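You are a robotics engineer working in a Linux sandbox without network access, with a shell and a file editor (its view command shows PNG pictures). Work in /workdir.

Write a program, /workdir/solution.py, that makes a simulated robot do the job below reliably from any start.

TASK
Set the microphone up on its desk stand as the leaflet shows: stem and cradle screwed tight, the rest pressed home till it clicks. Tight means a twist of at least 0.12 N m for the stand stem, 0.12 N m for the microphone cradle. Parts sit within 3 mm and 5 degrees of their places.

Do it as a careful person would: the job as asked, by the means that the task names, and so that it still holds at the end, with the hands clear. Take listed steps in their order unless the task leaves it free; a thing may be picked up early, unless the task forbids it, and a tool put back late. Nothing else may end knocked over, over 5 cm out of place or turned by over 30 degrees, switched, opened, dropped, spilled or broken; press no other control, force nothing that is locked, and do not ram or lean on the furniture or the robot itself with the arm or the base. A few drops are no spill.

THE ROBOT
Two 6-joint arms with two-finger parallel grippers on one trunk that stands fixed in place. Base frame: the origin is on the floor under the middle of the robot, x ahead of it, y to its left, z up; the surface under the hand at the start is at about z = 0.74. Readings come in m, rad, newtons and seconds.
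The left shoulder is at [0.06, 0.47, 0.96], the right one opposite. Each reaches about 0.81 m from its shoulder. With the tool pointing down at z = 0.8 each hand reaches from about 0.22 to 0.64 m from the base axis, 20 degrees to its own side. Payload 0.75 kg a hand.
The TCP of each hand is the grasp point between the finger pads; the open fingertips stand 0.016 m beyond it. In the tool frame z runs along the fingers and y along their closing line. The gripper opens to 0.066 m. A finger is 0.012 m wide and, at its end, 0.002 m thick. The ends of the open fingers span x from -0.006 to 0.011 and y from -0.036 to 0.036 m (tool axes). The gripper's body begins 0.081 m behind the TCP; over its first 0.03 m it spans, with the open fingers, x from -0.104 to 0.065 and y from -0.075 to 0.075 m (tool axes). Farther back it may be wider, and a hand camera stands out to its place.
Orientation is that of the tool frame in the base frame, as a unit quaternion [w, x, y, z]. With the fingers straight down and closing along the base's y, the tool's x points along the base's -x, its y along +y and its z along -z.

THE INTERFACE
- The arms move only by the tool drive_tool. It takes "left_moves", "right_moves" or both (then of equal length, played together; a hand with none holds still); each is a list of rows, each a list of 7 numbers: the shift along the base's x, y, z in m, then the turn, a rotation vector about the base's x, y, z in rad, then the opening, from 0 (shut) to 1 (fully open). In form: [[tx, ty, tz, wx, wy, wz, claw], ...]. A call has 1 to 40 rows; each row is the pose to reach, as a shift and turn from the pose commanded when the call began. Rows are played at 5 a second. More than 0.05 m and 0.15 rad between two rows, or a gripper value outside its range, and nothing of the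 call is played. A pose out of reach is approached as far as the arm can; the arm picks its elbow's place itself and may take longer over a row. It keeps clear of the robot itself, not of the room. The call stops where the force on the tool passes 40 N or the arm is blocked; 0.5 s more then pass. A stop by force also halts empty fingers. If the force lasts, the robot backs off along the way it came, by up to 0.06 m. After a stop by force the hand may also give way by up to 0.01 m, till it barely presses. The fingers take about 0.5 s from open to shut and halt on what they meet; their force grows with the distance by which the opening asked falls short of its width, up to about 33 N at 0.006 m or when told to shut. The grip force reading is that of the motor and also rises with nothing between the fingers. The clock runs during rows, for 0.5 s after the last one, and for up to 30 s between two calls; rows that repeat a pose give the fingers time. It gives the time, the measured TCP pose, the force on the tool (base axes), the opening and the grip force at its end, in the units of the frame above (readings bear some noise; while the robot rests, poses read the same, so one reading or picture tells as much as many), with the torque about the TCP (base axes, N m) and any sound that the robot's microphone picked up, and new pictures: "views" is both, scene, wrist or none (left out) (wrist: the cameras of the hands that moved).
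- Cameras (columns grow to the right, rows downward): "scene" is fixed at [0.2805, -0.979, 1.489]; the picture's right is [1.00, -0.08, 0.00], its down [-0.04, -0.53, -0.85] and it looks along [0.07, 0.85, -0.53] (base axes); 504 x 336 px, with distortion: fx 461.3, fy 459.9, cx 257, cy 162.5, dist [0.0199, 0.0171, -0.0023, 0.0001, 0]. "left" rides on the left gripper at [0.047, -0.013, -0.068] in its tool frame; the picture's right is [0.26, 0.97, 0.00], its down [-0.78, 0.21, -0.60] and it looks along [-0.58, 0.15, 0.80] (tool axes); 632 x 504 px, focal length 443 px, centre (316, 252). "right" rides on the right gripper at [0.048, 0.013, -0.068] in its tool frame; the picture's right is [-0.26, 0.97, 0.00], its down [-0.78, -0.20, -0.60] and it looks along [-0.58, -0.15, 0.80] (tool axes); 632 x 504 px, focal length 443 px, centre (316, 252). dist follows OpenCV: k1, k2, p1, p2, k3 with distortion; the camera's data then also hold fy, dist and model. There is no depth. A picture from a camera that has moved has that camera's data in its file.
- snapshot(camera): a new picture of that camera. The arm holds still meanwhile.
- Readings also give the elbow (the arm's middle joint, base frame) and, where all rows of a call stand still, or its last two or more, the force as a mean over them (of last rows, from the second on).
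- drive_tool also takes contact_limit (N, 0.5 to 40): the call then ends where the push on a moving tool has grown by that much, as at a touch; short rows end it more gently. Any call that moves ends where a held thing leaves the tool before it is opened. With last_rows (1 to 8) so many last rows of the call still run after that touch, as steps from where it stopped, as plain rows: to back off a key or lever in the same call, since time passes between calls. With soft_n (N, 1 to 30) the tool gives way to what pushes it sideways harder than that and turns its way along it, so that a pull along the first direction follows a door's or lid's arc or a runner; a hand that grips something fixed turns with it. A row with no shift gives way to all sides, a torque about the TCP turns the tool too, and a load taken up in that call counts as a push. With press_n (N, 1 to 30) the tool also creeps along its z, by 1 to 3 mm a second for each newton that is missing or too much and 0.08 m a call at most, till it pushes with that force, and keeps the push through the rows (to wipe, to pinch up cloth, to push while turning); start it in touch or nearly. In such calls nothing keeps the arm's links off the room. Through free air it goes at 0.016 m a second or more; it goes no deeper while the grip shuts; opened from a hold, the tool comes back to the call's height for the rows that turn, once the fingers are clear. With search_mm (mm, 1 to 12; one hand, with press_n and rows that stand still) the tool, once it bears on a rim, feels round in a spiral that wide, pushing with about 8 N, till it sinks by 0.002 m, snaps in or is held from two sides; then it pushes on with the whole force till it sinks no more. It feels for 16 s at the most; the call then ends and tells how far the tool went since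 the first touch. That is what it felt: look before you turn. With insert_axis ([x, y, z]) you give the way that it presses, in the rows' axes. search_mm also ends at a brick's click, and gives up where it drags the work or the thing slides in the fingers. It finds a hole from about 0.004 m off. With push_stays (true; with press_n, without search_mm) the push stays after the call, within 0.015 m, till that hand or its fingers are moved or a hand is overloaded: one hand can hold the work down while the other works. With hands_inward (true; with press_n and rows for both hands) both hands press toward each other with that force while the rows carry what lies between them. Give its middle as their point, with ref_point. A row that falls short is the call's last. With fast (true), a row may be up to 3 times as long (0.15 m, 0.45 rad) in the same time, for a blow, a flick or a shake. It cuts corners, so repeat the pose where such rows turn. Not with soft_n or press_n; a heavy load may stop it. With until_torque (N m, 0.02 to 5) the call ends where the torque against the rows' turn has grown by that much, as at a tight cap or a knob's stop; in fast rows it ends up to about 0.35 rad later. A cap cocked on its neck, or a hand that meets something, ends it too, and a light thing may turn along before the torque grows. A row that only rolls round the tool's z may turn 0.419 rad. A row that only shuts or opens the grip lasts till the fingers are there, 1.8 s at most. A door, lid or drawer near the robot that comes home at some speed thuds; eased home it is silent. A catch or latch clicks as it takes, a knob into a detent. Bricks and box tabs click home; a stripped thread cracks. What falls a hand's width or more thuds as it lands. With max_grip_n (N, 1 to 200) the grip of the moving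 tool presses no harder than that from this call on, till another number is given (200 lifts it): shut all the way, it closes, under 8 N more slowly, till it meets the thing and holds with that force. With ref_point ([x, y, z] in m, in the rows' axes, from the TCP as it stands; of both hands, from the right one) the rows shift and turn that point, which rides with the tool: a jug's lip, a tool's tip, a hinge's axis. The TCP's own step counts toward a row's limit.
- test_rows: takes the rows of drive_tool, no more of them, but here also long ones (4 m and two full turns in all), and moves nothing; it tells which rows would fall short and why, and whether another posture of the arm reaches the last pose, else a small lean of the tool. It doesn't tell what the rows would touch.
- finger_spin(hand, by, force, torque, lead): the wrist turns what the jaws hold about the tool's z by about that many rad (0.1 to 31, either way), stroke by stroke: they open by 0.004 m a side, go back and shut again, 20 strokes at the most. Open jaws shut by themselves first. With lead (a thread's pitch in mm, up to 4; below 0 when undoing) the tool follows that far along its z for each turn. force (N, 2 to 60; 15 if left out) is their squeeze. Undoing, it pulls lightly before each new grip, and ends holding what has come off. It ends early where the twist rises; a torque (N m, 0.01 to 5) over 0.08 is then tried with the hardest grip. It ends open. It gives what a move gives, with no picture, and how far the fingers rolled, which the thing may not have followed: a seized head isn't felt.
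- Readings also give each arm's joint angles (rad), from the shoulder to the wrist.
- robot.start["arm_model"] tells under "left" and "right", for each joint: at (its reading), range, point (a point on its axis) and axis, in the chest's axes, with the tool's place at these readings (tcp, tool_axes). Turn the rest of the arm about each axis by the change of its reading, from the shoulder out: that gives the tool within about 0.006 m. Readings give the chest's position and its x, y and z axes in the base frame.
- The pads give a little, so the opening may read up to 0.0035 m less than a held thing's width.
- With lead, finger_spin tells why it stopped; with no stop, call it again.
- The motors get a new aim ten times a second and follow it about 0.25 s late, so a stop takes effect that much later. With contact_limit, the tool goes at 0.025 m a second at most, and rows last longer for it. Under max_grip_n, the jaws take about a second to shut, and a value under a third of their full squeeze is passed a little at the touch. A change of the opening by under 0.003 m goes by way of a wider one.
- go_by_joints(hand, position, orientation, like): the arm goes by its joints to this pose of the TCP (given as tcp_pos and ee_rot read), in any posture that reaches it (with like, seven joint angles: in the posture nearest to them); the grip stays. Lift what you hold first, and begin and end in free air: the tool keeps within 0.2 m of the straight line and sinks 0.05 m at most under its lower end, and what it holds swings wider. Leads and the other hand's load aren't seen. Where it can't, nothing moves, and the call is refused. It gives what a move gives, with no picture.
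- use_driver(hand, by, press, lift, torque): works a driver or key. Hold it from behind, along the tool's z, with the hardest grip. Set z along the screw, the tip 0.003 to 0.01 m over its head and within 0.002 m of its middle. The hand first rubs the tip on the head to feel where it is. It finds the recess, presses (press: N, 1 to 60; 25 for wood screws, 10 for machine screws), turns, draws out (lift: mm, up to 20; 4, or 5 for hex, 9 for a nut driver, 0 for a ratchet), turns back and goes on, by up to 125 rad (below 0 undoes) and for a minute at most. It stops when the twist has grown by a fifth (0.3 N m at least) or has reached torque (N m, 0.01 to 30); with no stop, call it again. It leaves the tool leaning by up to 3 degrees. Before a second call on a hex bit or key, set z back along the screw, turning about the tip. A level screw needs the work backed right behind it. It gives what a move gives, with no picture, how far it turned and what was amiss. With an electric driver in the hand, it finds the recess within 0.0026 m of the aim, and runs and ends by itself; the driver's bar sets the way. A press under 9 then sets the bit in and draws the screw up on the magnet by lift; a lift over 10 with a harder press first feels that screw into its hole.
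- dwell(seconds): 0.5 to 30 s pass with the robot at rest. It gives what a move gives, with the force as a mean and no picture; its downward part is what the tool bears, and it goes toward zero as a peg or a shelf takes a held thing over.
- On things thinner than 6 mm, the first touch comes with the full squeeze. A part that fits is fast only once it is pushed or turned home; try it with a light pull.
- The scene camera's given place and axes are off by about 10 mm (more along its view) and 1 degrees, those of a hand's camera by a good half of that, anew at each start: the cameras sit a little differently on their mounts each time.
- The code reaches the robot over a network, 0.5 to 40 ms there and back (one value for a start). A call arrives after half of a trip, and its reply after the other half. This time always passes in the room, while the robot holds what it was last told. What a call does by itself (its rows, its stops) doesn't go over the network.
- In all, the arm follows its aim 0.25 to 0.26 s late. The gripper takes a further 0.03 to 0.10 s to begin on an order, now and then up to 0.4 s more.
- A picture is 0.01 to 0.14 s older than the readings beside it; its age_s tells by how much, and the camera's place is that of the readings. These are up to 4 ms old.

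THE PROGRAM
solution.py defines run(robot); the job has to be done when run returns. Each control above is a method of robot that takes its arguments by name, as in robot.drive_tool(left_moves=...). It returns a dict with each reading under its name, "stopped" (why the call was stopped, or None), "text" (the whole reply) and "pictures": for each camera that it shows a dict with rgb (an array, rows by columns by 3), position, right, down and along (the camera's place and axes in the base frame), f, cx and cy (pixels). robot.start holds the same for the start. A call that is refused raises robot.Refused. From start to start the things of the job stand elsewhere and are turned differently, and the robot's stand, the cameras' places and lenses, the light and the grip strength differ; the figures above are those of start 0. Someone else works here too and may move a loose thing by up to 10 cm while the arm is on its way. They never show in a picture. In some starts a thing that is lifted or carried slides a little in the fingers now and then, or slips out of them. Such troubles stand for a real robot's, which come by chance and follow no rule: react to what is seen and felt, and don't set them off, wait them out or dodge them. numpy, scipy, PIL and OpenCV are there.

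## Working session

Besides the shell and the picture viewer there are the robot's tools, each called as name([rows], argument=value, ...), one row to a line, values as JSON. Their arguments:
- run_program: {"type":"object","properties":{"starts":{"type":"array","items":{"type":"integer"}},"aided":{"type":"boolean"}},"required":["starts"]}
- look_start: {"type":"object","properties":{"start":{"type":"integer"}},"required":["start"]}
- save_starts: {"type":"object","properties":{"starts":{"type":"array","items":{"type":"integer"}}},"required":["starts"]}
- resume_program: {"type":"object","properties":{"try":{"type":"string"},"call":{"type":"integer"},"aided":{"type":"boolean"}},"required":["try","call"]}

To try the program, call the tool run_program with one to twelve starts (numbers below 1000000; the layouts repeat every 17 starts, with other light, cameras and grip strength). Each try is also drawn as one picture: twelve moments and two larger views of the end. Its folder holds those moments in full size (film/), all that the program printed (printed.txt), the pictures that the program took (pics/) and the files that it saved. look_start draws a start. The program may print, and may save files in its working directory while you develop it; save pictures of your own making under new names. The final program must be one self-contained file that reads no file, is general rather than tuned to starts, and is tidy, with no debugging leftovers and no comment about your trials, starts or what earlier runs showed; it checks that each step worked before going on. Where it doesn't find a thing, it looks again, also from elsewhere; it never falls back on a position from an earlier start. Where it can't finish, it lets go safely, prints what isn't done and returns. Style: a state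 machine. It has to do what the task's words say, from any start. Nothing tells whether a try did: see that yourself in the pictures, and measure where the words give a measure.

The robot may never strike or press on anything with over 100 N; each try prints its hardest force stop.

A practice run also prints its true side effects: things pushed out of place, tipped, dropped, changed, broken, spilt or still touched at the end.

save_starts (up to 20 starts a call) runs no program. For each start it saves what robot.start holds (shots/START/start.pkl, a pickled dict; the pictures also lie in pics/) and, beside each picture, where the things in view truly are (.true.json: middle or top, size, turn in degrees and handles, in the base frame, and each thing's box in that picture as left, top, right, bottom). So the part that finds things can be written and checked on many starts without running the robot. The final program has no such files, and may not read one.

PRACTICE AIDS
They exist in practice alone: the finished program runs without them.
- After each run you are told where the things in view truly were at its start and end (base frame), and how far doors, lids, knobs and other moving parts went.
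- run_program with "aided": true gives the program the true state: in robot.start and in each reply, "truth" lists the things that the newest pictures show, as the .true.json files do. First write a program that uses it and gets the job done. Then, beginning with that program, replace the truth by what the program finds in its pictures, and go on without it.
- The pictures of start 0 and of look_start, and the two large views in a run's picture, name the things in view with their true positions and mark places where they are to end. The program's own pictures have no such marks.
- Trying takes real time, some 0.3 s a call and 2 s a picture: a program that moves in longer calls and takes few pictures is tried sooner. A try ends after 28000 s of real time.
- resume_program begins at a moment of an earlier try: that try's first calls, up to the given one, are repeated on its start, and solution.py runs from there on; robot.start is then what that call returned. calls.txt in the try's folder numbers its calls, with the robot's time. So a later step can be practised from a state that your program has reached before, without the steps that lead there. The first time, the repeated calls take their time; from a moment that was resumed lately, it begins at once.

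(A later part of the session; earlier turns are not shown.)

run_program(starts=[2,9,12], aided=true)

```text
start 2: the program ran to its end; ended at 780 s after 369 calls; force stops 0; side effects: none; picture: runs/041_start2/film.png
truly, at the start (base frame, m): stand stem middle [0.596, 0.161, 0.78], turned 35.0 degrees; microphone cradle middle [0.308, 0.058, 0.763], turned 142.0 degrees; microphone body middle [0.382, 0.07, 0.799], turned 178.0 degrees; mesh grille middle [0.361, -0.081, 0.766], turned -131.0 degrees; pop shield middle [0.439, 0.202, 0.869], turned -48.0 degrees; thumb nut middle [0.506, 0.477, 0.892], turned -90.0 degrees; shield holder middle [0.439, 0.202, 0.752], turned -48.0 degrees; new valve middle [0.5, 0.37, 0.791], turned -90.0 degrees; valve holder middle [0.5, 0.37, 0.751], turned -90.0 degrees; valve guard middle [0.506, 0.545, 0.859], turned -90.0 degrees; milky valve middle [0.506, 0.519, 0.828], turned -90.0 degrees; preamp gain knob middle [0.463, 0.481, 0.764], turned to -140.0 degrees (shut -140.0, open 140.0); stand base middle [0.49, 0.072, 0.758], turned -90.0 degrees; valve middle [0.506, 0.571, 0.828], turned -90.0 degrees; thumb nut middle [0.506, 0.613, 0.892], turned -90.0 degrees; cassette album middle [0.485, -0.285, 0.774], turned -22.0 degrees
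truly, at the end (base frame, m): stand stem middle [0.49, 0.081, 0.801], turned 44.0 degrees; microphone cradle middle [0.337, 0.047, 0.763], turned 124.0 degrees; microphone body middle [0.382, 0.07, 0.799], turned 178.0 degrees; mesh grille middle [0.361, -0.081, 0.766], turned -131.0 degrees; pop shield middle [0.439, 0.202, 0.869], turned -48.0 degrees; thumb nut middle [0.506, 0.477, 0.892], turned -90.0 degrees; valve guard middle [0.506, 0.545, 0.859], turned -90.0 degrees; thumb nut middle [0.506, 0.613, 0.892], turned -90.0 degrees; milky valve middle [0.506, 0.519, 0.828], turned -90.0 degrees; brown mailer left front ear middle [0.223, -0.42, 0.741], turned to -0.0 degrees (shut 90.0, open 0.0); brown mailer front wall middle [0.222, -0.53, 0.741], turned to -0.0 degrees (shut 90.0, open 0.0); brown mailer middle [0.315, -0.53, 0.741], turned -90.0 degrees; brown mailer left outer wall middle [0.315, -0.404, 0.741], turned to -0.0 degrees (shut 90.0, open 0.0); valve middle [0.506, 0.571, 0.828], turned -90.0 degrees; brown mailer left wall top middle [0.315, -0.363, 0.741], turned to 0.0 degrees (shut 90.0, open 0.0); brown mailer left back ear middle [0.408, -0.42, 0.741], turned to 0.0 degrees (shut 90.0, open 0.0)
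truly, parts that move: preamp gain knob turns from -140 (shut) to 140 (open) degrees: -140 at the start, -140 to -140 on the way, -140 at the end; brown mailer left lid wing turns from 90 (shut) to 0 (open) degrees: 0 at the start, 0 to 0 on the way, 0 at the end; brown mailer left back ear turns from 90 (shut) to 0 (open) degrees: 0 at the start, 0 to 0 on the way, 0 at the end; brown mailer lid turns from 90 (shut) to 0 (open) degrees: -0 at the start, -0 to -0 on the way, -0 at the end; brown mailer back wall turns from 90 (shut) to 0 (open) degrees: -0 at the start, -0 to -0 on the way, -0 at the end; brown mailer tuck flap turns from 90 (shut) to 0 (open) degrees: -0 at the start, -0 to -0 on the way, -0 at the end; brown mailer left outer wall turns from 90 (shut) to 0 (open) degrees: -0 at the start, -0 to -0 on the way, -0 at the end; brown mailer left wall top turns from 90 (shut) to 0 (open) degrees: 0 at the start, 0 to 0 on the way, 0 at the end
Trouble: dropped on purpose
Trouble: dropped on purpose
Trouble: the cradle cannot be found
Trouble: the cradle cannot be found
Trouble: the cradle cannot be found
Not done: the cradle is not put on; the body is not put on; the grille is not put on; the shield is not put on.
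365 calls, cpu 147 ['done', 'not put on', 'not put on', 'not put on', 'not put on']

start 9: the program ran to its end; ended at 999 s after 605 calls; force stops 0; side effects: none; picture: runs/041_start9/film.png
truly, at the start (base frame, m): stand stem middle [0.37, 0.029, 0.78], turned -51.0 degrees; microphone cradle middle [0.335, -0.163, 0.763], turned 38.0 degrees; microphone body middle [0.589, -0.225, 0.799], turned -130.0 degrees; mesh grille middle [0.636, -0.145, 0.766], turned -166.0 degrees; pop shield middle [0.524, -0.005, 0.869], turned -27.0 degrees; thumb nut middle [0.506, 0.277, 0.892], turned -90.0 degrees; new valve middle [0.5, 0.17, 0.791], turned -90.0 degrees; shield holder middle [0.524, -0.005, 0.752], turned -27.0 degrees; valve holder middle [0.5, 0.17, 0.751], turned -90.0 degrees; valve guard middle [0.506, 0.345, 0.859], turned -90.0 degrees; stand base middle [0.49, -0.128, 0.758], turned -90.0 degrees; cassette album middle [0.485, -0.485, 0.774], turned -22.0 degrees; brown mailer left inner wall middle [0.315, -0.523, 0.741], turned to 0.0 degrees (shut 90.0, open 0.0); valve preamp middle [0.53, 0.345, 0.817], turned -90.0 degrees; brown mailer left wall top middle [0.315, -0.563, 0.741], turned to 0.0 degrees (shut 90.0, open 0.0)
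truly, at the end (base frame, m): stand stem middle [0.49, -0.119, 0.801], turned -39.0 degrees; microphone cradle middle [0.49, -0.119, 0.854], turned 40.0 degrees; microphone body middle [0.49, -0.119, 0.91], turned -11.0 degrees; mesh grille middle [0.49, -0.119, 0.962], turned -66.0 degrees; pop shield middle [0.495, -0.179, 0.882], turned -84.0 degrees; brown mailer left inner wall middle [0.315, -0.523, 0.741], turned to 0.0 degrees (shut 90.0, open 0.0); brown mailer left wall top middle [0.315, -0.563, 0.741], turned to 0.0 degrees (shut 90.0, open 0.0); brown mailer left outer wall middle [0.315, -0.604, 0.741], turned to -0.0 degrees (shut 90.0, open 0.0); cassette album middle [0.485, -0.485, 0.774], turned -22.0 degrees; brown mailer left front ear middle [0.222, -0.62, 0.741], turned to -0.0 degrees (shut 90.0, open 0.0); brown mailer left back ear middle [0.408, -0.62, 0.741], turned to 0.0 degrees (shut 90.0, open 0.0)
truly, parts that move: brown mailer left inner wall turns from 90 (shut) to 0 (open) degrees: 0 at the start, 0 to 0 on the way, 0 at the end; brown mailer left wall top turns from 90 (shut) to 0 (open) degrees: 0 at the start, 0 to 0 on the way, 0 at the end; brown mailer left lid wing turns from 90 (shut) to 0 (open) degrees: 0 at the start, 0 to 0 on the way, 0 at the end; brown mailer left back ear turns from 90 (shut) to 0 (open) degrees: 0 at the start, 0 to 0 on the way, 0 at the end; brown mailer left outer wall turns from 90 (shut) to 0 (open) degrees: -0 at the start, -0 to -0 on the way, -0 at the end; brown mailer lid turns from 90 (shut) to 0 (open) degrees: -0 at the start, -0 to -0 on the way, -0 at the end; brown mailer back wall turns from 90 (shut) to 0 (open) degrees: -0 at the start, -0 to -0 on the way, -0 at the end;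 brown mailer left front ear turns from 90 (shut) to 0 (open) degrees: -0 at the start, -0 to -0 on the way, -0 at the end
Trouble: dropped on purpose
Trouble: dropped on purpose
Trouble: dropped on purpose
Trouble: dropped on purpose
Trouble: dropped on purpose
The microphone is set up.
601 calls, cpu 75 ['done', 'done', 'done', 'done', 'done']

start 12: the program ran to its end; ended at 195 s after 106 calls; force stops 1, the hardest at 45 N; side effects: none; picture: runs/041_start12/film.png
truly, at the start (base frame, m): stand stem middle [0.315, 0.055, 0.78], turned -27.0 degrees; microphone cradle middle [0.561, -0.055, 0.763], turned -27.0 degrees; microphone body middle [0.483, 0.14, 0.799], turned 121.0 degrees; mesh grille middle [0.292, 0.14, 0.766], turned 41.0 degrees; pop shield middle [0.451, 0.211, 0.869], turned -67.0 degrees; thumb nut middle [0.456, 0.427, 0.892], turned -90.0 degrees; new valve middle [0.45, 0.32, 0.791], turned -90.0 degrees; shield holder middle [0.451, 0.211, 0.752], turned -67.0 degrees; valve guard middle [0.456, 0.495, 0.859], turned -90.0 degrees; valve holder middle [0.45, 0.32, 0.751], turned -90.0 degrees; milky valve middle [0.456, 0.469, 0.828], turned -90.0 degrees; preamp gain knob middle [0.413, 0.431, 0.764], turned to -140.0 degrees (shut -140.0, open 140.0); valve middle [0.456, 0.521, 0.828], turned -90.0 degrees; thumb nut middle [0.456, 0.563, 0.892], turned -90.0 degrees; stand base middle [0.44, 0.022, 0.758], turned -90.0 degrees; valve preamp middle [0.48, 0.495, 0.817], turned -90.0 degrees
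truly, at the end (base frame, m): stand stem middle [0.351, 0.029, 0.752], turned -141.0 degrees; microphone cradle middle [0.561, -0.055, 0.763], turned -27.0 degrees; microphone body middle [0.483, 0.14, 0.799], turned 121.0 degrees; mesh grille middle [0.292, 0.14, 0.766], turned 41.0 degrees; pop shield middle [0.451, 0.211, 0.869], turned -67.0 degrees; thumb nut middle [0.456, 0.427, 0.892], turned -90.0 degrees; thumb nut middle [0.456, 0.563, 0.892], turned -90.0 degrees; valve guard middle [0.456, 0.495, 0.859], turned -90.0 degrees; milky valve middle [0.456, 0.469, 0.828], turned -90.0 degrees; valve middle [0.456, 0.521, 0.828], turned -90.0 degrees; brown mailer left outer wall middle [0.265, -0.454, 0.741], turned to -0.0 degrees (shut 90.0, open 0.0); brown mailer left wall top middle [0.265, -0.413, 0.741], turned to 0.0 degrees (shut 90.0, open 0.0); brown mailer left back ear middle [0.358, -0.47, 0.741], turned to 0.0 degrees (shut 90.0, open 0.0); brown mailer left inner wall middle [0.265, -0.373, 0.741], turned to 0.0 degrees (shut 90.0, open 0.0); brown mailer middle [0.265, -0.58, 0.741], turned -90.0 degrees; new valve middle [0.45, 0.32, 0.791], turned -90.0 degrees
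truly, parts that move: preamp gain knob turns from -140 (shut) to 140 (open) degrees: -140 at the start, -140 to -140 on the way, -140 at the end; brown mailer left lid wing turns from 90 (shut) to 0 (open) degrees: 0 at the start, 0 to 0 on the way, 0 at the end; brown mailer left back ear turns from 90 (shut) to 0 (open) degrees: 0 at the start, 0 to 0 on the way, 0 at the end; brown mailer lid turns from 90 (shut) to 0 (open) degrees: -0 at the start, -0 to -0 on the way, -0 at the end; brown mailer tuck flap turns from 90 (shut) to 0 (open) degrees: -0 at the start, -0 to -0 on the way, -0 at the end; brown mailer back wall turns from 90 (shut) to 0 (open) degrees: -0 at the start, -0 to -0 on the way, -0 at the end; brown mailer left inner wall turns from 90 (shut) to 0 (open) degrees: 0 at the start, 0 to 0 on the way, 0 at the end; brown mailer left wall top turns from 90 (shut) to 0 (open) degrees: 0 at the start, 0 to 0 on the way, 0 at the end
Trouble: dropped on purpose
Trouble: the right hand was stopped: stopped in row 3 (right hand): the force on the tool passed its limit at 45 N (the readings are from after the stop); the commanded pose is now the measured one
Trouble: no hand can take up the stem
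Trouble: no hand can take up the stem
Trouble: no hand can take up the stem
Trouble: no hand can take up the stem
Trouble: no hand can take up the stem
Trouble: no hand can take up the stem
Trouble: no hand can take up the stem
Trouble: no hand can take up the stem
Trouble: no hand can take up the stem
Trouble: no hand can take up the stem
Trouble: no hand can take up the stem
Not done: the stem is not put on; the cradle is not put on; the body is not put on; the grille is not put on; the shield is not put on.
102 calls, cpu 30 ['not put on', 'not put on', 'not put on', 'not put on', 'not put on']
```

```bash
cd /workdir; cp -r src bak/src_f; wc -l src/*; cat src/00_head* src/10_geom* src/20_arm*
```

```text
    17 src/00_head.py
   133 src/10_geom.py
    73 src/20_arm.py
   128 src/30_shapes.py
   166 src/40_picture.py
   366 src/50_world.py
   187 src/60_room.py
   236 src/70_hand.py
   207 src/72_scout.py
   263 src/74_plan.py
   346 src/80_job.py
  2122 total
"""Sets the microphone up on its desk stand: stem, cradle, body, grille and pop shield, in that order.

The hand cameras find the parts by their outlines. The same pictures correct the arms' readings, and
every grasp and every joint is preceded by a close look. A state machine (class Job) runs the steps,
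checks each one and goes back a step when a check fails.
"""
import copy
import functools
from dataclasses import dataclass

import cv2
import numpy as np
from scipy import ndimage

TABLE = 0.74
MM = 0.001
X, Y, Z = np.eye(3)
# ---------------------------------------------------------------- geometry

def rot(vector):
    return cv2.Rodrigues(np.array(vector, float))[0]


def unrot(matrix):
    return cv2.Rodrigues(np.ascontiguousarray(matrix))[0].ravel()


def from_quaternion(q):
    w, v = q[0], np.array(q[1:], float)
    size = np.linalg.norm(v)
    return rot(v / max(size, 1e-12) * 2 * np.arctan2(size, w))


def spin(axis, angle):
    """Rotations about one coordinate axis, for any array of angles."""
    angle = np.asarray(angle, float)
    i, j = (axis + 1) % 3, (axis + 2) % 3
    R = np.zeros(angle.shape + (3, 3))
    R[..., axis, axis] = 1
    R[..., i, i] = R[..., j, j] = np.cos(angle)
    R[..., j, i] = np.sin(angle)
    R[..., i, j] = -R[..., j, i]
    return R


def pose(p=(0, 0, 0), R=np.eye(3)):
    p = np.asarray(p, float)
    T = np.zeros(np.broadcast_shapes(p.shape[:-1], R.shape[:-2]) + (4, 4))
    T[..., :3, :3], T[..., :3, 3], T[..., 3, 3] = R, p, 1
    return T


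def inverse(T):
    back = np.swapaxes(T[..., :3, :3], -1, -2)
    return pose(-(back @ T[..., :3, 3:])[..., 0], back)


def shifted(T, shift):
    return pose(T[..., :3, 3] + shift, T[..., :3, :3])


def twist(x):
    return pose(x[:3], rot(x[3:]))


def untwist(T):
    return np.r_[T[:3, 3], unrot(T[:3, :3])]


def adjoint(T):
    A = np.zeros((6, 6))
    A[:3, :3] = A[3:, 3:] = T[:3, :3]
    A[:3, 3:] = np.cross(T[:3, 3], T[:3, :3].T).T
    return A


def apply(T, points):
    return points @ np.swapaxes(T[..., :3, :3], -1, -2) + T[..., None, :3, 3]


def unit(v):
    return v / (np.linalg.norm(v, axis=-1, keepdims=True) + 1e-12)


def wrap(angle, period=2 * np.pi):
    return (angle + period / 2) % period - period / 2


def yaw_of(T):
    return np.arctan2(T[1, 0], T[0, 0])


def lean_of(T):
    return np.arccos(np.clip(T[..., 2, 2], -1, 1))


def pointing(heading, tilt, roll=0.0):
    """The tool's axes when it points down, leans by tilt toward heading and is rolled about its z."""
    return spin(2, heading) @ spin(1, -np.asarray(tilt)) @ np.diag([-1.0, 1.0, -1.0]) @ spin(2, roll)


def grid(*axes):
    return np.stack(np.meshgrid(*axes, indexing="ij"), -1).reshape(-1, len(axes))


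class Solids:
    """A set of boxes and cylinders (round about their own z)."""

    def __init__(self, frames=(), halves=(), rounds=()):
        self.frames = np.array(frames, float).reshape(-1, 4, 4)
        self.halves = np.array(halves, float).reshape(-1, 3)
        self.rounds = np.array(rounds, bool)
        self.back = inverse(self.frames)

    @staticmethod
    def join(sets):
        return Solids(*map(np.concatenate, zip(*((s.frames, s.halves, s.rounds) for s in sets))))

    def __add__(self, other):
        return Solids.join([self, other])

    def placed(self, T):
        return Solids(T @ self.frames, self.halves, self.rounds)

    def spans(self):
        """The lowest and the highest z of each solid."""
        half = (np.abs(self.frames[:, 2, :3]) * self.halves).sum(1)
        return self.frames[:, 2, 3] - half, self.frames[:, 2, 3] + half

    def distance(self, points):
        if not len(self.frames):
            return np.ones(len(points))
        p = np.abs(apply(self.back.astype(np.float32), points.astype(np.float32)))
        p[self.rounds, :, 0] = np.hypot(p[self.rounds, :, 0], p[self.rounds, :, 1])
        p[self.rounds, :, 1] = 0
        p -= self.halves[:, None].astype(np.float32)
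        return (np.linalg.norm(np.maximum(p, 0), axis=2) + np.minimum(p.max(2), 0)).min(0)

    def hides(self, eye, points):
        """Whether the line of sight to each point passes through a solid."""
        start = apply(self.back, eye[None])
        ray = apply(self.back, points) - start + 1e-12
        half = self.halves[:, None] - 0.35 * MM
        ends = (-half - start) / ray, (half - start) / ray
        enter, leave = np.minimum(*ends).max(2), np.maximum(*ends).min(2)
        a, b = (ray[..., :2] ** 2).sum(2), (ray[..., :2] * start[..., :2]).sum(2)
        root = np.sqrt(np.maximum(b * b - a * ((start[..., :2] ** 2).sum(2) - half[..., 0] ** 2), 0))
        enter = np.where(self.rounds[:, None], np.maximum(enter, (-b - root) / a), enter)
        leave = np.where(self.rounds[:, None], np.minimum(leave, (-b + root) / a), leave)
        return ((enter < leave) & (enter < 1) & (leave > 0)).any(0)
# ---------------------------------------------------------------- the arm and its gripper

SHOULDER = {"left": np.array([0.06, 0.47, 0.96]), "right": np.array([0.06, -0.47, 0.96])}
JOINT_SIGN = {"left": np.array([-1, 1, 1, -1, 1, -1]), "right": np.ones(6)}
JOINT_AXIS = (2, 1, 1, 2, 1, 2)
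LINKS = np.array([[0, 0, 0], [0.05955, 0, 0.3], [0, 0, 0.2], [0, 0, 0.1], [0, 0, 0.1047], [0, 0, 0.095]])
JOINT_LOW = np.array([-2.9, -1.7, 0.36, -2.0, -1.7, -2.93])
JOINT_HIGH = np.array([2.9, 1.18, 2.9, 2.0, 2.1, 2.93])
FULL_OPENING = 0.066
PAD = np.array([2.5, 0, 6]) * MM


def chain(side, q):
    """The tool's pose and the joints' points and axes, for any array of joint angles."""
    R, p = np.eye(3), np.broadcast_to(SHOULDER[side], q.shape[:-1] + (3,))
    points, axes = [], []
    for j, axis in enumerate(JOINT_AXIS):
        R = R @ spin(axis, q[..., j])
        points.append(p)
        axes.append(R[..., axis])
        p = p + R @ LINKS[j]
    return pose(p, R), np.stack(points, -2), np.stack(axes, -2)


def jacobian(side, q):
    T, points, axes = chain(side, q)
    return np.hstack([np.cross(axes, T[:3, 3] - points), axes]).T


def solve_joints(side, T, near=np.zeros(6)):
    """Joint angles for tool poses (nan out of reach), with the wrist flipped as it is nearer to near."""
    wrist = T[..., :3, 3] - LINKS[4:, 2].sum() * T[..., :3, 2] - SHOULDER[side]
    upper, fore = np.linalg.norm(LINKS[1]), LINKS[2:4, 2].sum()
    kink = np.arctan2(LINKS[1, 0], LINKS[1, 2])
    cosine = ((wrist ** 2).sum(-1) - upper ** 2 - fore ** 2) / (2 * upper * fore)
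    bend = np.where(np.abs(cosine) <= 1, np.arccos(np.clip(cosine, -1, 1)), np.nan)
    q1 = np.arctan2(wrist[..., 1], wrist[..., 0])
    q2 = (np.arctan2(np.hypot(wrist[..., 0], wrist[..., 1]), wrist[..., 2]) - kink
          - np.arctan2(fore * np.sin(bend), upper + fore * np.cos(bend)))
    q3 = bend + kink
    M = np.swapaxes(spin(2, q1) @ spin(1, q2 + q3), -1, -2) @ T[..., :3, :3]
    q4, q5, q6 = np.arctan2(M[..., 1, 2], M[..., 0, 2]), lean_of(M), np.arctan2(M[..., 2, 1], -M[..., 2, 0])
    one = np.stack([q1, q2, q3, q4, q5, q6], -1)
    other = np.stack([q1, q2, q3, wrap(q4 + np.pi), -q5, wrap(q6 + np.pi)], -1)
    first = np.abs(one - near)[..., 3:5].sum(-1) <= np.abs(other - near)[..., 3:5].sum(-1)
    return np.where(first[..., None], one, other)


def within_range(q):
    return ((q > JOINT_LOW) & (q < JOINT_HIGH)).all(-1)


def finger_corners(width, sign, root=-0.04):
    """One finger as a wedge in the tool's axes: four corners at its tip, four at z = root."""
    tip = np.array([[-1.1, -0.3, 15], [8.8, -0.3, 15], [8.8, 1.5, 15], [-1.1, 1.5, 15]]) * MM
    wide = np.array([[-20.7, 5.1, -40], [19.8, 5.1, -40], [19.8, 25.3, -40], [-20.7, 25.3, -40]]) * MM
    corners = np.vstack([tip, tip + (wide - tip) * (0.015 - root) / 0.055])
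    return (corners + Y * width / 2) * [1, sign, 1]


def fingers_hide(width, eye, points):
    """Whether a finger lies between the eye and each point (tool axes)."""
    hidden = np.zeros(len(points), bool)
    for sign in (-1, 1):
        corners = finger_corners(width, sign, -0.062)
        a, b, c = corners[[[0, 4, 0, 1, 2, 3], [1, 5, 1, 2, 3, 0], [2, 6, 4, 5, 6, 7]]]
        normal = unit(np.cross(b - a, c - a))
        normal *= np.sign(((a - corners.mean(0)) * normal).sum(1))[:, None]
        slope = (points - eye) @ normal.T + 1e-12
        t = (((a - eye) * normal).sum(1) + 0.6 * MM) / slope
        enter, leave = np.where(slope < 0, t, -9).max(1), np.where(slope > 0, t, 9).min(1)
        hidden |= (enter < leave) & (enter < 1) & (leave > 0)
    return hidden
```

```bash
cd /workdir; cat src/30_shapes* src/40_picture*
```

```text
# ---------------------------------------------------------------- the parts (sizes in mm, z up from the foot)

STEP, DARK_LINE, RED_LINE, MESH = range(4)
DISC_TOP = 0.0124


def along_line(a, b, spacing):
    count = max(2, int(np.linalg.norm(b - a) / spacing))
    return a + (np.arange(count)[:, None] + 0.5) / count * (b - a), np.tile(unit(b - a), (count, 1))


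class Shape:
    """A part's solids, and the edges that it shows in a picture."""

    def __init__(self, spacing=2.5, silhouette=False):
        self.spacing, self.silhouette = spacing * MM, silhouette
        self.solids = Solids()
        self.edges, self.sides, self.cap, self.hoop = [], [], None, None

    @property
    def height(self):
        return self.solids.spans()[1].max()

    def width(self, z):
        low, high = self.solids.spans()
        return 2 * self.solids.halves[(low <= z) & (z <= high), 1].max(initial=0)

    def stance(self, pitch):
        """The pose in which it rests at z = 0 when tipped by a pitch, with its middle over the origin."""
        T = pose(R=spin(1, pitch)) @ pose(-self.height / 2 * Z)
        return shifted(T, -self.solids.placed(T).spans()[0].min() * Z)

    def ring(self, r, z, kind=STEP):
        angle = np.linspace(0, 2 * np.pi, max(12, int(2 * np.pi * r * MM / self.spacing)), endpoint=False)
        axes = spin(2, angle)
        self.edges.append(((axes[..., 0] * r + Z * z) * MM, axes[..., 1], kind))
        return self

    def line(self, a, b):
        self.edges.append((*along_line(np.array(a) * MM, np.array(b) * MM, self.spacing), STEP))
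        return self

    def cylinder(self, r, low, high, rims=(True, True), kind=STEP):
        self.solids += Solids([pose(Z * (low + high) / 2 * MM)], np.array([r, r, (high - low) / 2]) * MM, [True])
        self.sides.append((r * MM, low * MM, high * MM, kind))
        for z, shown in zip((low, high), rims):
            if shown:
                self.ring(r, z, kind)
        return self

    def box(self, low, high):
        low, high = np.array(low), np.array(high)
        self.solids += Solids([pose((low + high) / 2 * MM)], (high - low) / 2 * MM, [False])
        for corner in grid(*zip(low, high)):
            for axis in np.flatnonzero(corner == low):
                self.line(corner, corner + np.eye(3)[axis] * (high - low))
        return self

    def dome(self, r, low, high):
        """A cap of mesh."""
        self.cap = np.array([r, r, high - low]) * MM, Z * low * MM
        for angle in (0.45, 0.8, 1.2):
            half = np.array([r * np.cos(angle)] * 2 + [(high - low) * np.sin(angle) / 2]) * MM
            self.solids += Solids([pose(Z * (low * MM + half[2]))], half, [True])
        return self

    def disc(self, r, tube, z):
        """An upright disc that faces along x, with a round rim."""
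        self.hoop = (r - tube) * MM, tube * MM, Z * z * MM
        self.solids += Solids([pose(Z * z * MM, spin(1, np.pi / 2))], np.array([r - 1, r - 1, tube / 2]) * MM, [True])
        return self

    def outline(self, eye):
        """Points on the edges that the eye can see, with their directions and kinds."""
        edges = list(self.edges)
        for r, low, high, kind in self.sides:
            for sign in (-1, 1):
                angle = np.arctan2(eye[1], eye[0]) + sign * np.arccos(min(1, r / np.hypot(*eye[:2])))
                foot = r * np.array([np.cos(angle), np.sin(angle), 0])
                edges.append((*along_line(foot + Z * low, foot + Z * high, self.spacing), kind))
        if self.cap:
            size, middle = self.cap
            far = np.linalg.norm((eye - middle) / size)
            toward = (eye - middle) / size / far
            across = unit(np.cross(Z, toward))
            over = np.cross(toward, across)
            angle = np.linspace(0.15, np.pi - 0.15, 20)[:, None]
            rim = toward / far + np.sqrt(max(0, 1 - far ** -2)) * (across * np.cos(angle) + over * np.sin(angle))
            edges.append((rim * size + middle, unit((over * np.cos(angle) - across * np.sin(angle)) * size), MESH))
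        if self.hoop:
            r, tube, middle = self.hoop
            axes = spin(0, np.linspace(0, 2 * np.pi, 60, endpoint=False))
            core, tangent = axes[..., 1] * r + middle, axes[..., 2]
            out = unit(np.cross(tangent, core - eye))
            edges.append((core + out * tube * np.sign((out * axes[..., 1]).sum(1))[:, None], tangent, STEP))
        points, tangents, kinds = zip(*edges)
        points, tangents, kinds = np.vstack(points), np.vstack(tangents), np.repeat(kinds, [len(p) for p in points])
        seen = ~self.solids.hides(eye, 2 * points - eye if self.silhouette else points)
        return points[seen], tangents[seen], kinds[seen]


def base_shape():
    shape = Shape(3.5).cylinder(55, 0, 12.4).cylinder(5, 20.1, 29.3).box((49.5, -10.7, 0), (70.9, 10.7, 35.1))
    hole = [(56.6, -5.4, 35.1), (63.6, -5.4, 35.1), (63.6, 5.4, 35.1), (56.6, 5.4, 35.1)]
    for i in range(4):
        shape.line(hole[i - 1], hole[i])
    return shape


SHAPES = {
    "disc": Shape(3.5, silhouette=True).cylinder(55, 0, 12.4),
    "base": base_shape(),
    "stem": (Shape(2).cylinder(14.15, 0, 15.4).cylinder(8.9, 15.4, 69.3).cylinder(4.6, 69.3, 78, (False, False))
             .cylinder(4, 78, 81, (False, True)).ring(4.5, 0)),
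    "cradle": (Shape().cylinder(14.2, 0, 17.8, (True, False)).cylinder(21.9, 17.8, 45.8).ring(14.85, 45.8)
               .ring(4.7, 0).ring(22.4, 27.3, RED_LINE).ring(22.4, 38.3, RED_LINE)),
    "body": (Shape().cylinder(14.9, 0, 84.7).cylinder(11.8, 84.7, 94.8, (False, True))
             .cylinder(2.7, 94.8, 106.7, (False, False)).cylinder(7.85, 106.7, 117.5, (True, False))
             .ring(5.85, 118.75).ring(15.1, 39.65, DARK_LINE).ring(15.1, 73.7, DARK_LINE)),
    "grille": (Shape(2).cylinder(18.5, 0, 12.2, (True, False)).ring(18.5, 12.2, MESH).ring(12, 0)
               .cylinder(18, 12.2, 41.9, (False, False), MESH).dome(18, 41.9, 53.4)),
    "holder": Shape().box((-23.8, -23.8, 0), (23.8, 23.8, 23.8)),
    "rod": Shape().cylinder(8.5, 25, 63, (False, False)).cylinder(3.25, 63, 167, (False, False)),
    "shield": (Shape(3).box((-7.35, -7.7, 24.7), (7.35, 7.7, 62.8)).cylinder(3.25, 62.8, 167.4, (False, False))
               .disc(41.7, 3.1, 209.1)),
}
FALLEN_PITCHES = {"stem": (1.668,), "cradle": (np.pi / 2, np.pi), "body": (np.pi / 2,), "grille": (np.pi / 2, np.pi),
                  "shield": (1.593,)}
# ---------------------------------------------------------------- one picture

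def camera_pose(shot):
    u, _, v = np.linalg.svd(np.column_stack([shot["right"], shot["down"], shot["along"]]))
    return pose(shot["position"], u @ v)


def blur(image, sigma):
    return cv2.GaussianBlur(image, (0, 0), sigma)


def round_kernel(radius):
    return cv2.getStructuringElement(cv2.MORPH_ELLIPSE, (2 * radius + 1,) * 2)


def direction_bin(normals):
    return np.round(np.arctan2(normals[:, 1], normals[:, 0]) * 8 / np.pi).astype(int) % 8


class View:
    """A hand camera's picture, the readings that go with it and what was measured in it."""

    def __init__(self, side, shot, q, width):
        self.side, self.q, self.width = side, q, width
        self.rgb = np.asarray(shot["rgb"])
        self.size = np.array(self.rgb.shape[1::-1])
        self.focal, self.centre = shot["f"], np.array([shot["cx"], shot["cy"]]) - 0.5
        self.on_tool = inverse(chain(side, q)[0]) @ camera_pose(shot)
        self.sightings, self.block, self.maps = {}, None, {}
        self.open_pixels = np.ones(self.rgb.shape[:2], bool)

    def project(self, points):
        return self.focal * points[..., :2] / np.maximum(points[..., 2:], 0.003) + self.centre

    def lookup(self, image, pixels, layer=None):
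        """The image's values at the pixels, and which of them are in the picture and off the fingers."""
        whole = np.clip(pixels + 0.5, 0, self.size - 1).astype(np.int32)
        column, row = whole[..., 0], whole[..., 1]
        shown = ((whole > 0) & (whole < self.size - 1)).all(-1) & self.open_pixels[row, column]
        return image[row, column] if layer is None else image[layer, row, column], shown

    def mask_fingers(self, camera_on_tool):
        mask = np.zeros(self.rgb.shape[:2], np.uint8)
        for sign in (-1, 1):
            corners = apply(inverse(camera_on_tool), finger_corners(self.width, sign, -0.055))
            cv2.fillConvexPoly(mask, cv2.convexHull(self.project(corners).astype(np.int32)), 1)
        self.open_pixels = cv2.dilate(mask, round_kernel(5)) == 0

    def wood(self):
        """Which pixels have the colour of the table's top."""
        if "wood" not in self.maps:
            red, green, blue = cv2.split(np.log(blur(self.rgb.astype(np.float32), 1.2) + 4))
            warmth, tint, light = red - blue, green - (red + blue) / 2, (red + green + blue) / 3
            likely = (warmth > 0.35) & (warmth < 0.95) & (np.abs(tint - 0.1) < 0.08) & (light > 4.2)
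            usual = [np.median(x[likely]) if likely.any() else 9 for x in (warmth, tint, light)]
            self.maps["wood"] = ((np.abs(warmth - usual[0]) < 0.22) & (np.abs(tint - usual[1]) < 0.05)
                                 & (light > usual[2] - 0.75))
        return self.maps["wood"]

    def edge_maps(self, reach):
        """For eight directions, how much more edge lies within reach of a pixel than is usual round it."""
        if reach not in self.maps:
            image = blur(self.rgb.astype(np.float32), 1.0)
            gx, gy = cv2.Sobel(image, -1, 1, 0) / 4, cv2.Sobel(image, -1, 0, 1) / 4
            a, b = blur((gx * gx - gy * gy).mean(2), 1.0), blur((2 * gx * gy).mean(2), 1.0)
            size = np.hypot(a, b) + 1e-6
            contrast = np.maximum(np.sqrt(size) - 2, 0) / (image.mean(2) + 30)
            strength = contrast / (contrast + 0.08)
            maps = []
            for angle in np.arange(8, dtype=np.float32) * np.pi / 4:
                edge = strength * np.maximum(0, (a * np.cos(angle) + b * np.sin(angle)) / size) ** 3
                edge = blur(cv2.dilate(edge, round_kernel(reach - 1)), reach / 2)
                maps.append((100 * (edge - 0.7 * cv2.blur(edge, (41, 41)))).astype(np.int8))
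            self.maps[reach] = np.array(maps)
        return self.maps[reach]

    def smooth(self, grain=0):
        """The picture without noise, and without light specks up to a radius in pixels."""
        if ("smooth", grain) not in self.maps:
            image = cv2.morphologyEx(blur(self.rgb.astype(np.float32), 0.7), cv2.MORPH_OPEN, round_kernel(grain))
            self.maps["smooth", grain] = image
        return self.maps["smooth", grain]

    def find_edges(self, pixels, normals, kinds, reach, distance):
        """How far along its normal each expected edge lies, in pixels, and how clear it is (0 to 1)."""
        steps = np.arange(-reach - 2, reach + 3)
        across = pixels[:, None] + steps[:, None] * normals[:, None]
        sideways = normals[:, None, ::-1] * [-1.5, 1.5]

        def sample(image):
            return sum(cv2.remap(image, (across + k * sideways).astype(np.float32), None, cv2.INTER_LINEAR,
                                 borderMode=cv2.BORDER_REPLICATE) for k in (-1, 0, 1)) / 3

        profile, mesh = sample(self.smooth()), kinds == MESH
        if mesh.any():
            profile[mesh] = sample(self.smooth(min(10, round(2 * MM * self.focal / distance))))[mesh]
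        light = profile.mean(2)
        signal = np.choose(np.where(mesh, STEP, kinds)[:, None], [
            np.linalg.norm(profile[:, 3:-1] - profile[:, 1:-3], axis=2) / 1.73,
            np.minimum(light[:, 4:], light[:, :-4]) - light[:, 2:-2],
            cv2.GaussianBlur(profile[..., 0] - profile[..., 1], (7, 1), 1.5)[:, 2:-2] / 2])
        contrast = np.maximum(signal, 0) / (light[:, 2:-2] + 30)
        before, here, after = signal[:, :-2], signal[:, 1:-1], signal[:, 2:]
        clear = ((here >= before) & (here > after) & (here > 2.5)) * (contrast / (contrast + 0.08))[:, 1:-1]
        steps = steps[3:-3]
        best = np.arange(len(pixels)), (clear * np.exp(-(steps / reach) ** 2)).argmax(1)
        curve = np.minimum(before[best] - 2 * here[best] + after[best], -1e-6)
        return steps[best[1]] + np.clip((before[best] - after[best]) / (2 * curve), -0.5, 0.5), clear[best]

    def edge_pixels(self, T, points, tangents):
        """Where a shape's edge points show when it stands at T before the camera, and their normals."""
        near = apply(T, points)
        pixels = self.project(near)
        along = self.project(apply(T, points + tangents * MM)) - pixels
        usable = (near[:, 2] > 0.025) & (np.linalg.norm(along, axis=1) * near[:, 2] / self.focal > 0.25 * MM)
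        return pixels, unit(along)[:, ::-1] * [-1, 1], usable

    def finger_outline(self, camera_on_tool):
        """The fingers' outline as points and directions in the tool's axes."""
        edges = []
        for sign in (-1, 1):
            corners = finger_corners(self.width, sign, -0.034)
            pixels = self.project(apply(inverse(camera_on_tool), corners)).astype(np.float32)
            hull = cv2.convexHull(pixels, returnPoints=False).ravel()
            edges += [along_line(corners[a], corners[b], 1.2 * MM)
                      for a, b in zip(hull, np.roll(hull, 1)) if min(a, b) < 4]
        points, tangents = (np.vstack(x) for x in zip(*edges))
        return points, tangents, np.full(len(points), STEP)

    def measure(self, T, points, tangents, kinds, reach, loose):
        """Fits edge points of a shape that is expected at T before the camera.

        Returns a Sighting, or None if too little is in the picture. loose is how far off the pose may be.
        """
        pixels, normals, usable = self.edge_pixels(T, points, tangents)
        usable &= ((pixels > 4) & (pixels < self.size - 5)).all(1)
        if usable.sum() < 12:
            return None
        points, pixels, normals = points[usable], pixels[usable], normals[usable]
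        near = apply(T, points)
        offset, clear = self.find_edges(pixels, normals, kinds[usable], reach, near[:, 2].mean())
        slope = np.c_[normals, -(normals * near[:, :2]).sum(1) / near[:, 2]] * self.focal / near[:, 2:]
        slope = slope @ T[:3, :3]
        J = np.c_[slope, np.cross(points, slope)]
        change = np.zeros(6)
        for scale in np.array([0.6, 0.4, 0.3, 0.25, 0.25]) * max(reach, 4):
            weight = clear / (1 + ((offset - J @ change) / scale) ** 2) ** 2
            H, b = J.T @ (J * weight[:, None]) * 0.5, J.T @ (weight * offset) * 0.5
            change = np.linalg.solve(H + np.diag(loose ** -2.0), b)
        damping = np.linalg.inv(np.eye(6) + H * SHAPE_ERROR ** 2)
        return Sighting(T, damping @ H, damping @ b, change, weight.mean(), len(points))


SHAPE_ERROR = np.array([0.15 * MM] * 3 + [0.003] * 3)


@dataclass
class Sighting:
    """What one picture says about a pose before the camera: the cost d'Hd - 2b'd of T @ twist(d)."""
    T: np.ndarray
    H: np.ndarray
    b: np.ndarray
    best: np.ndarray
    quality: float
    count: int
    misfit: float = 0.0
```

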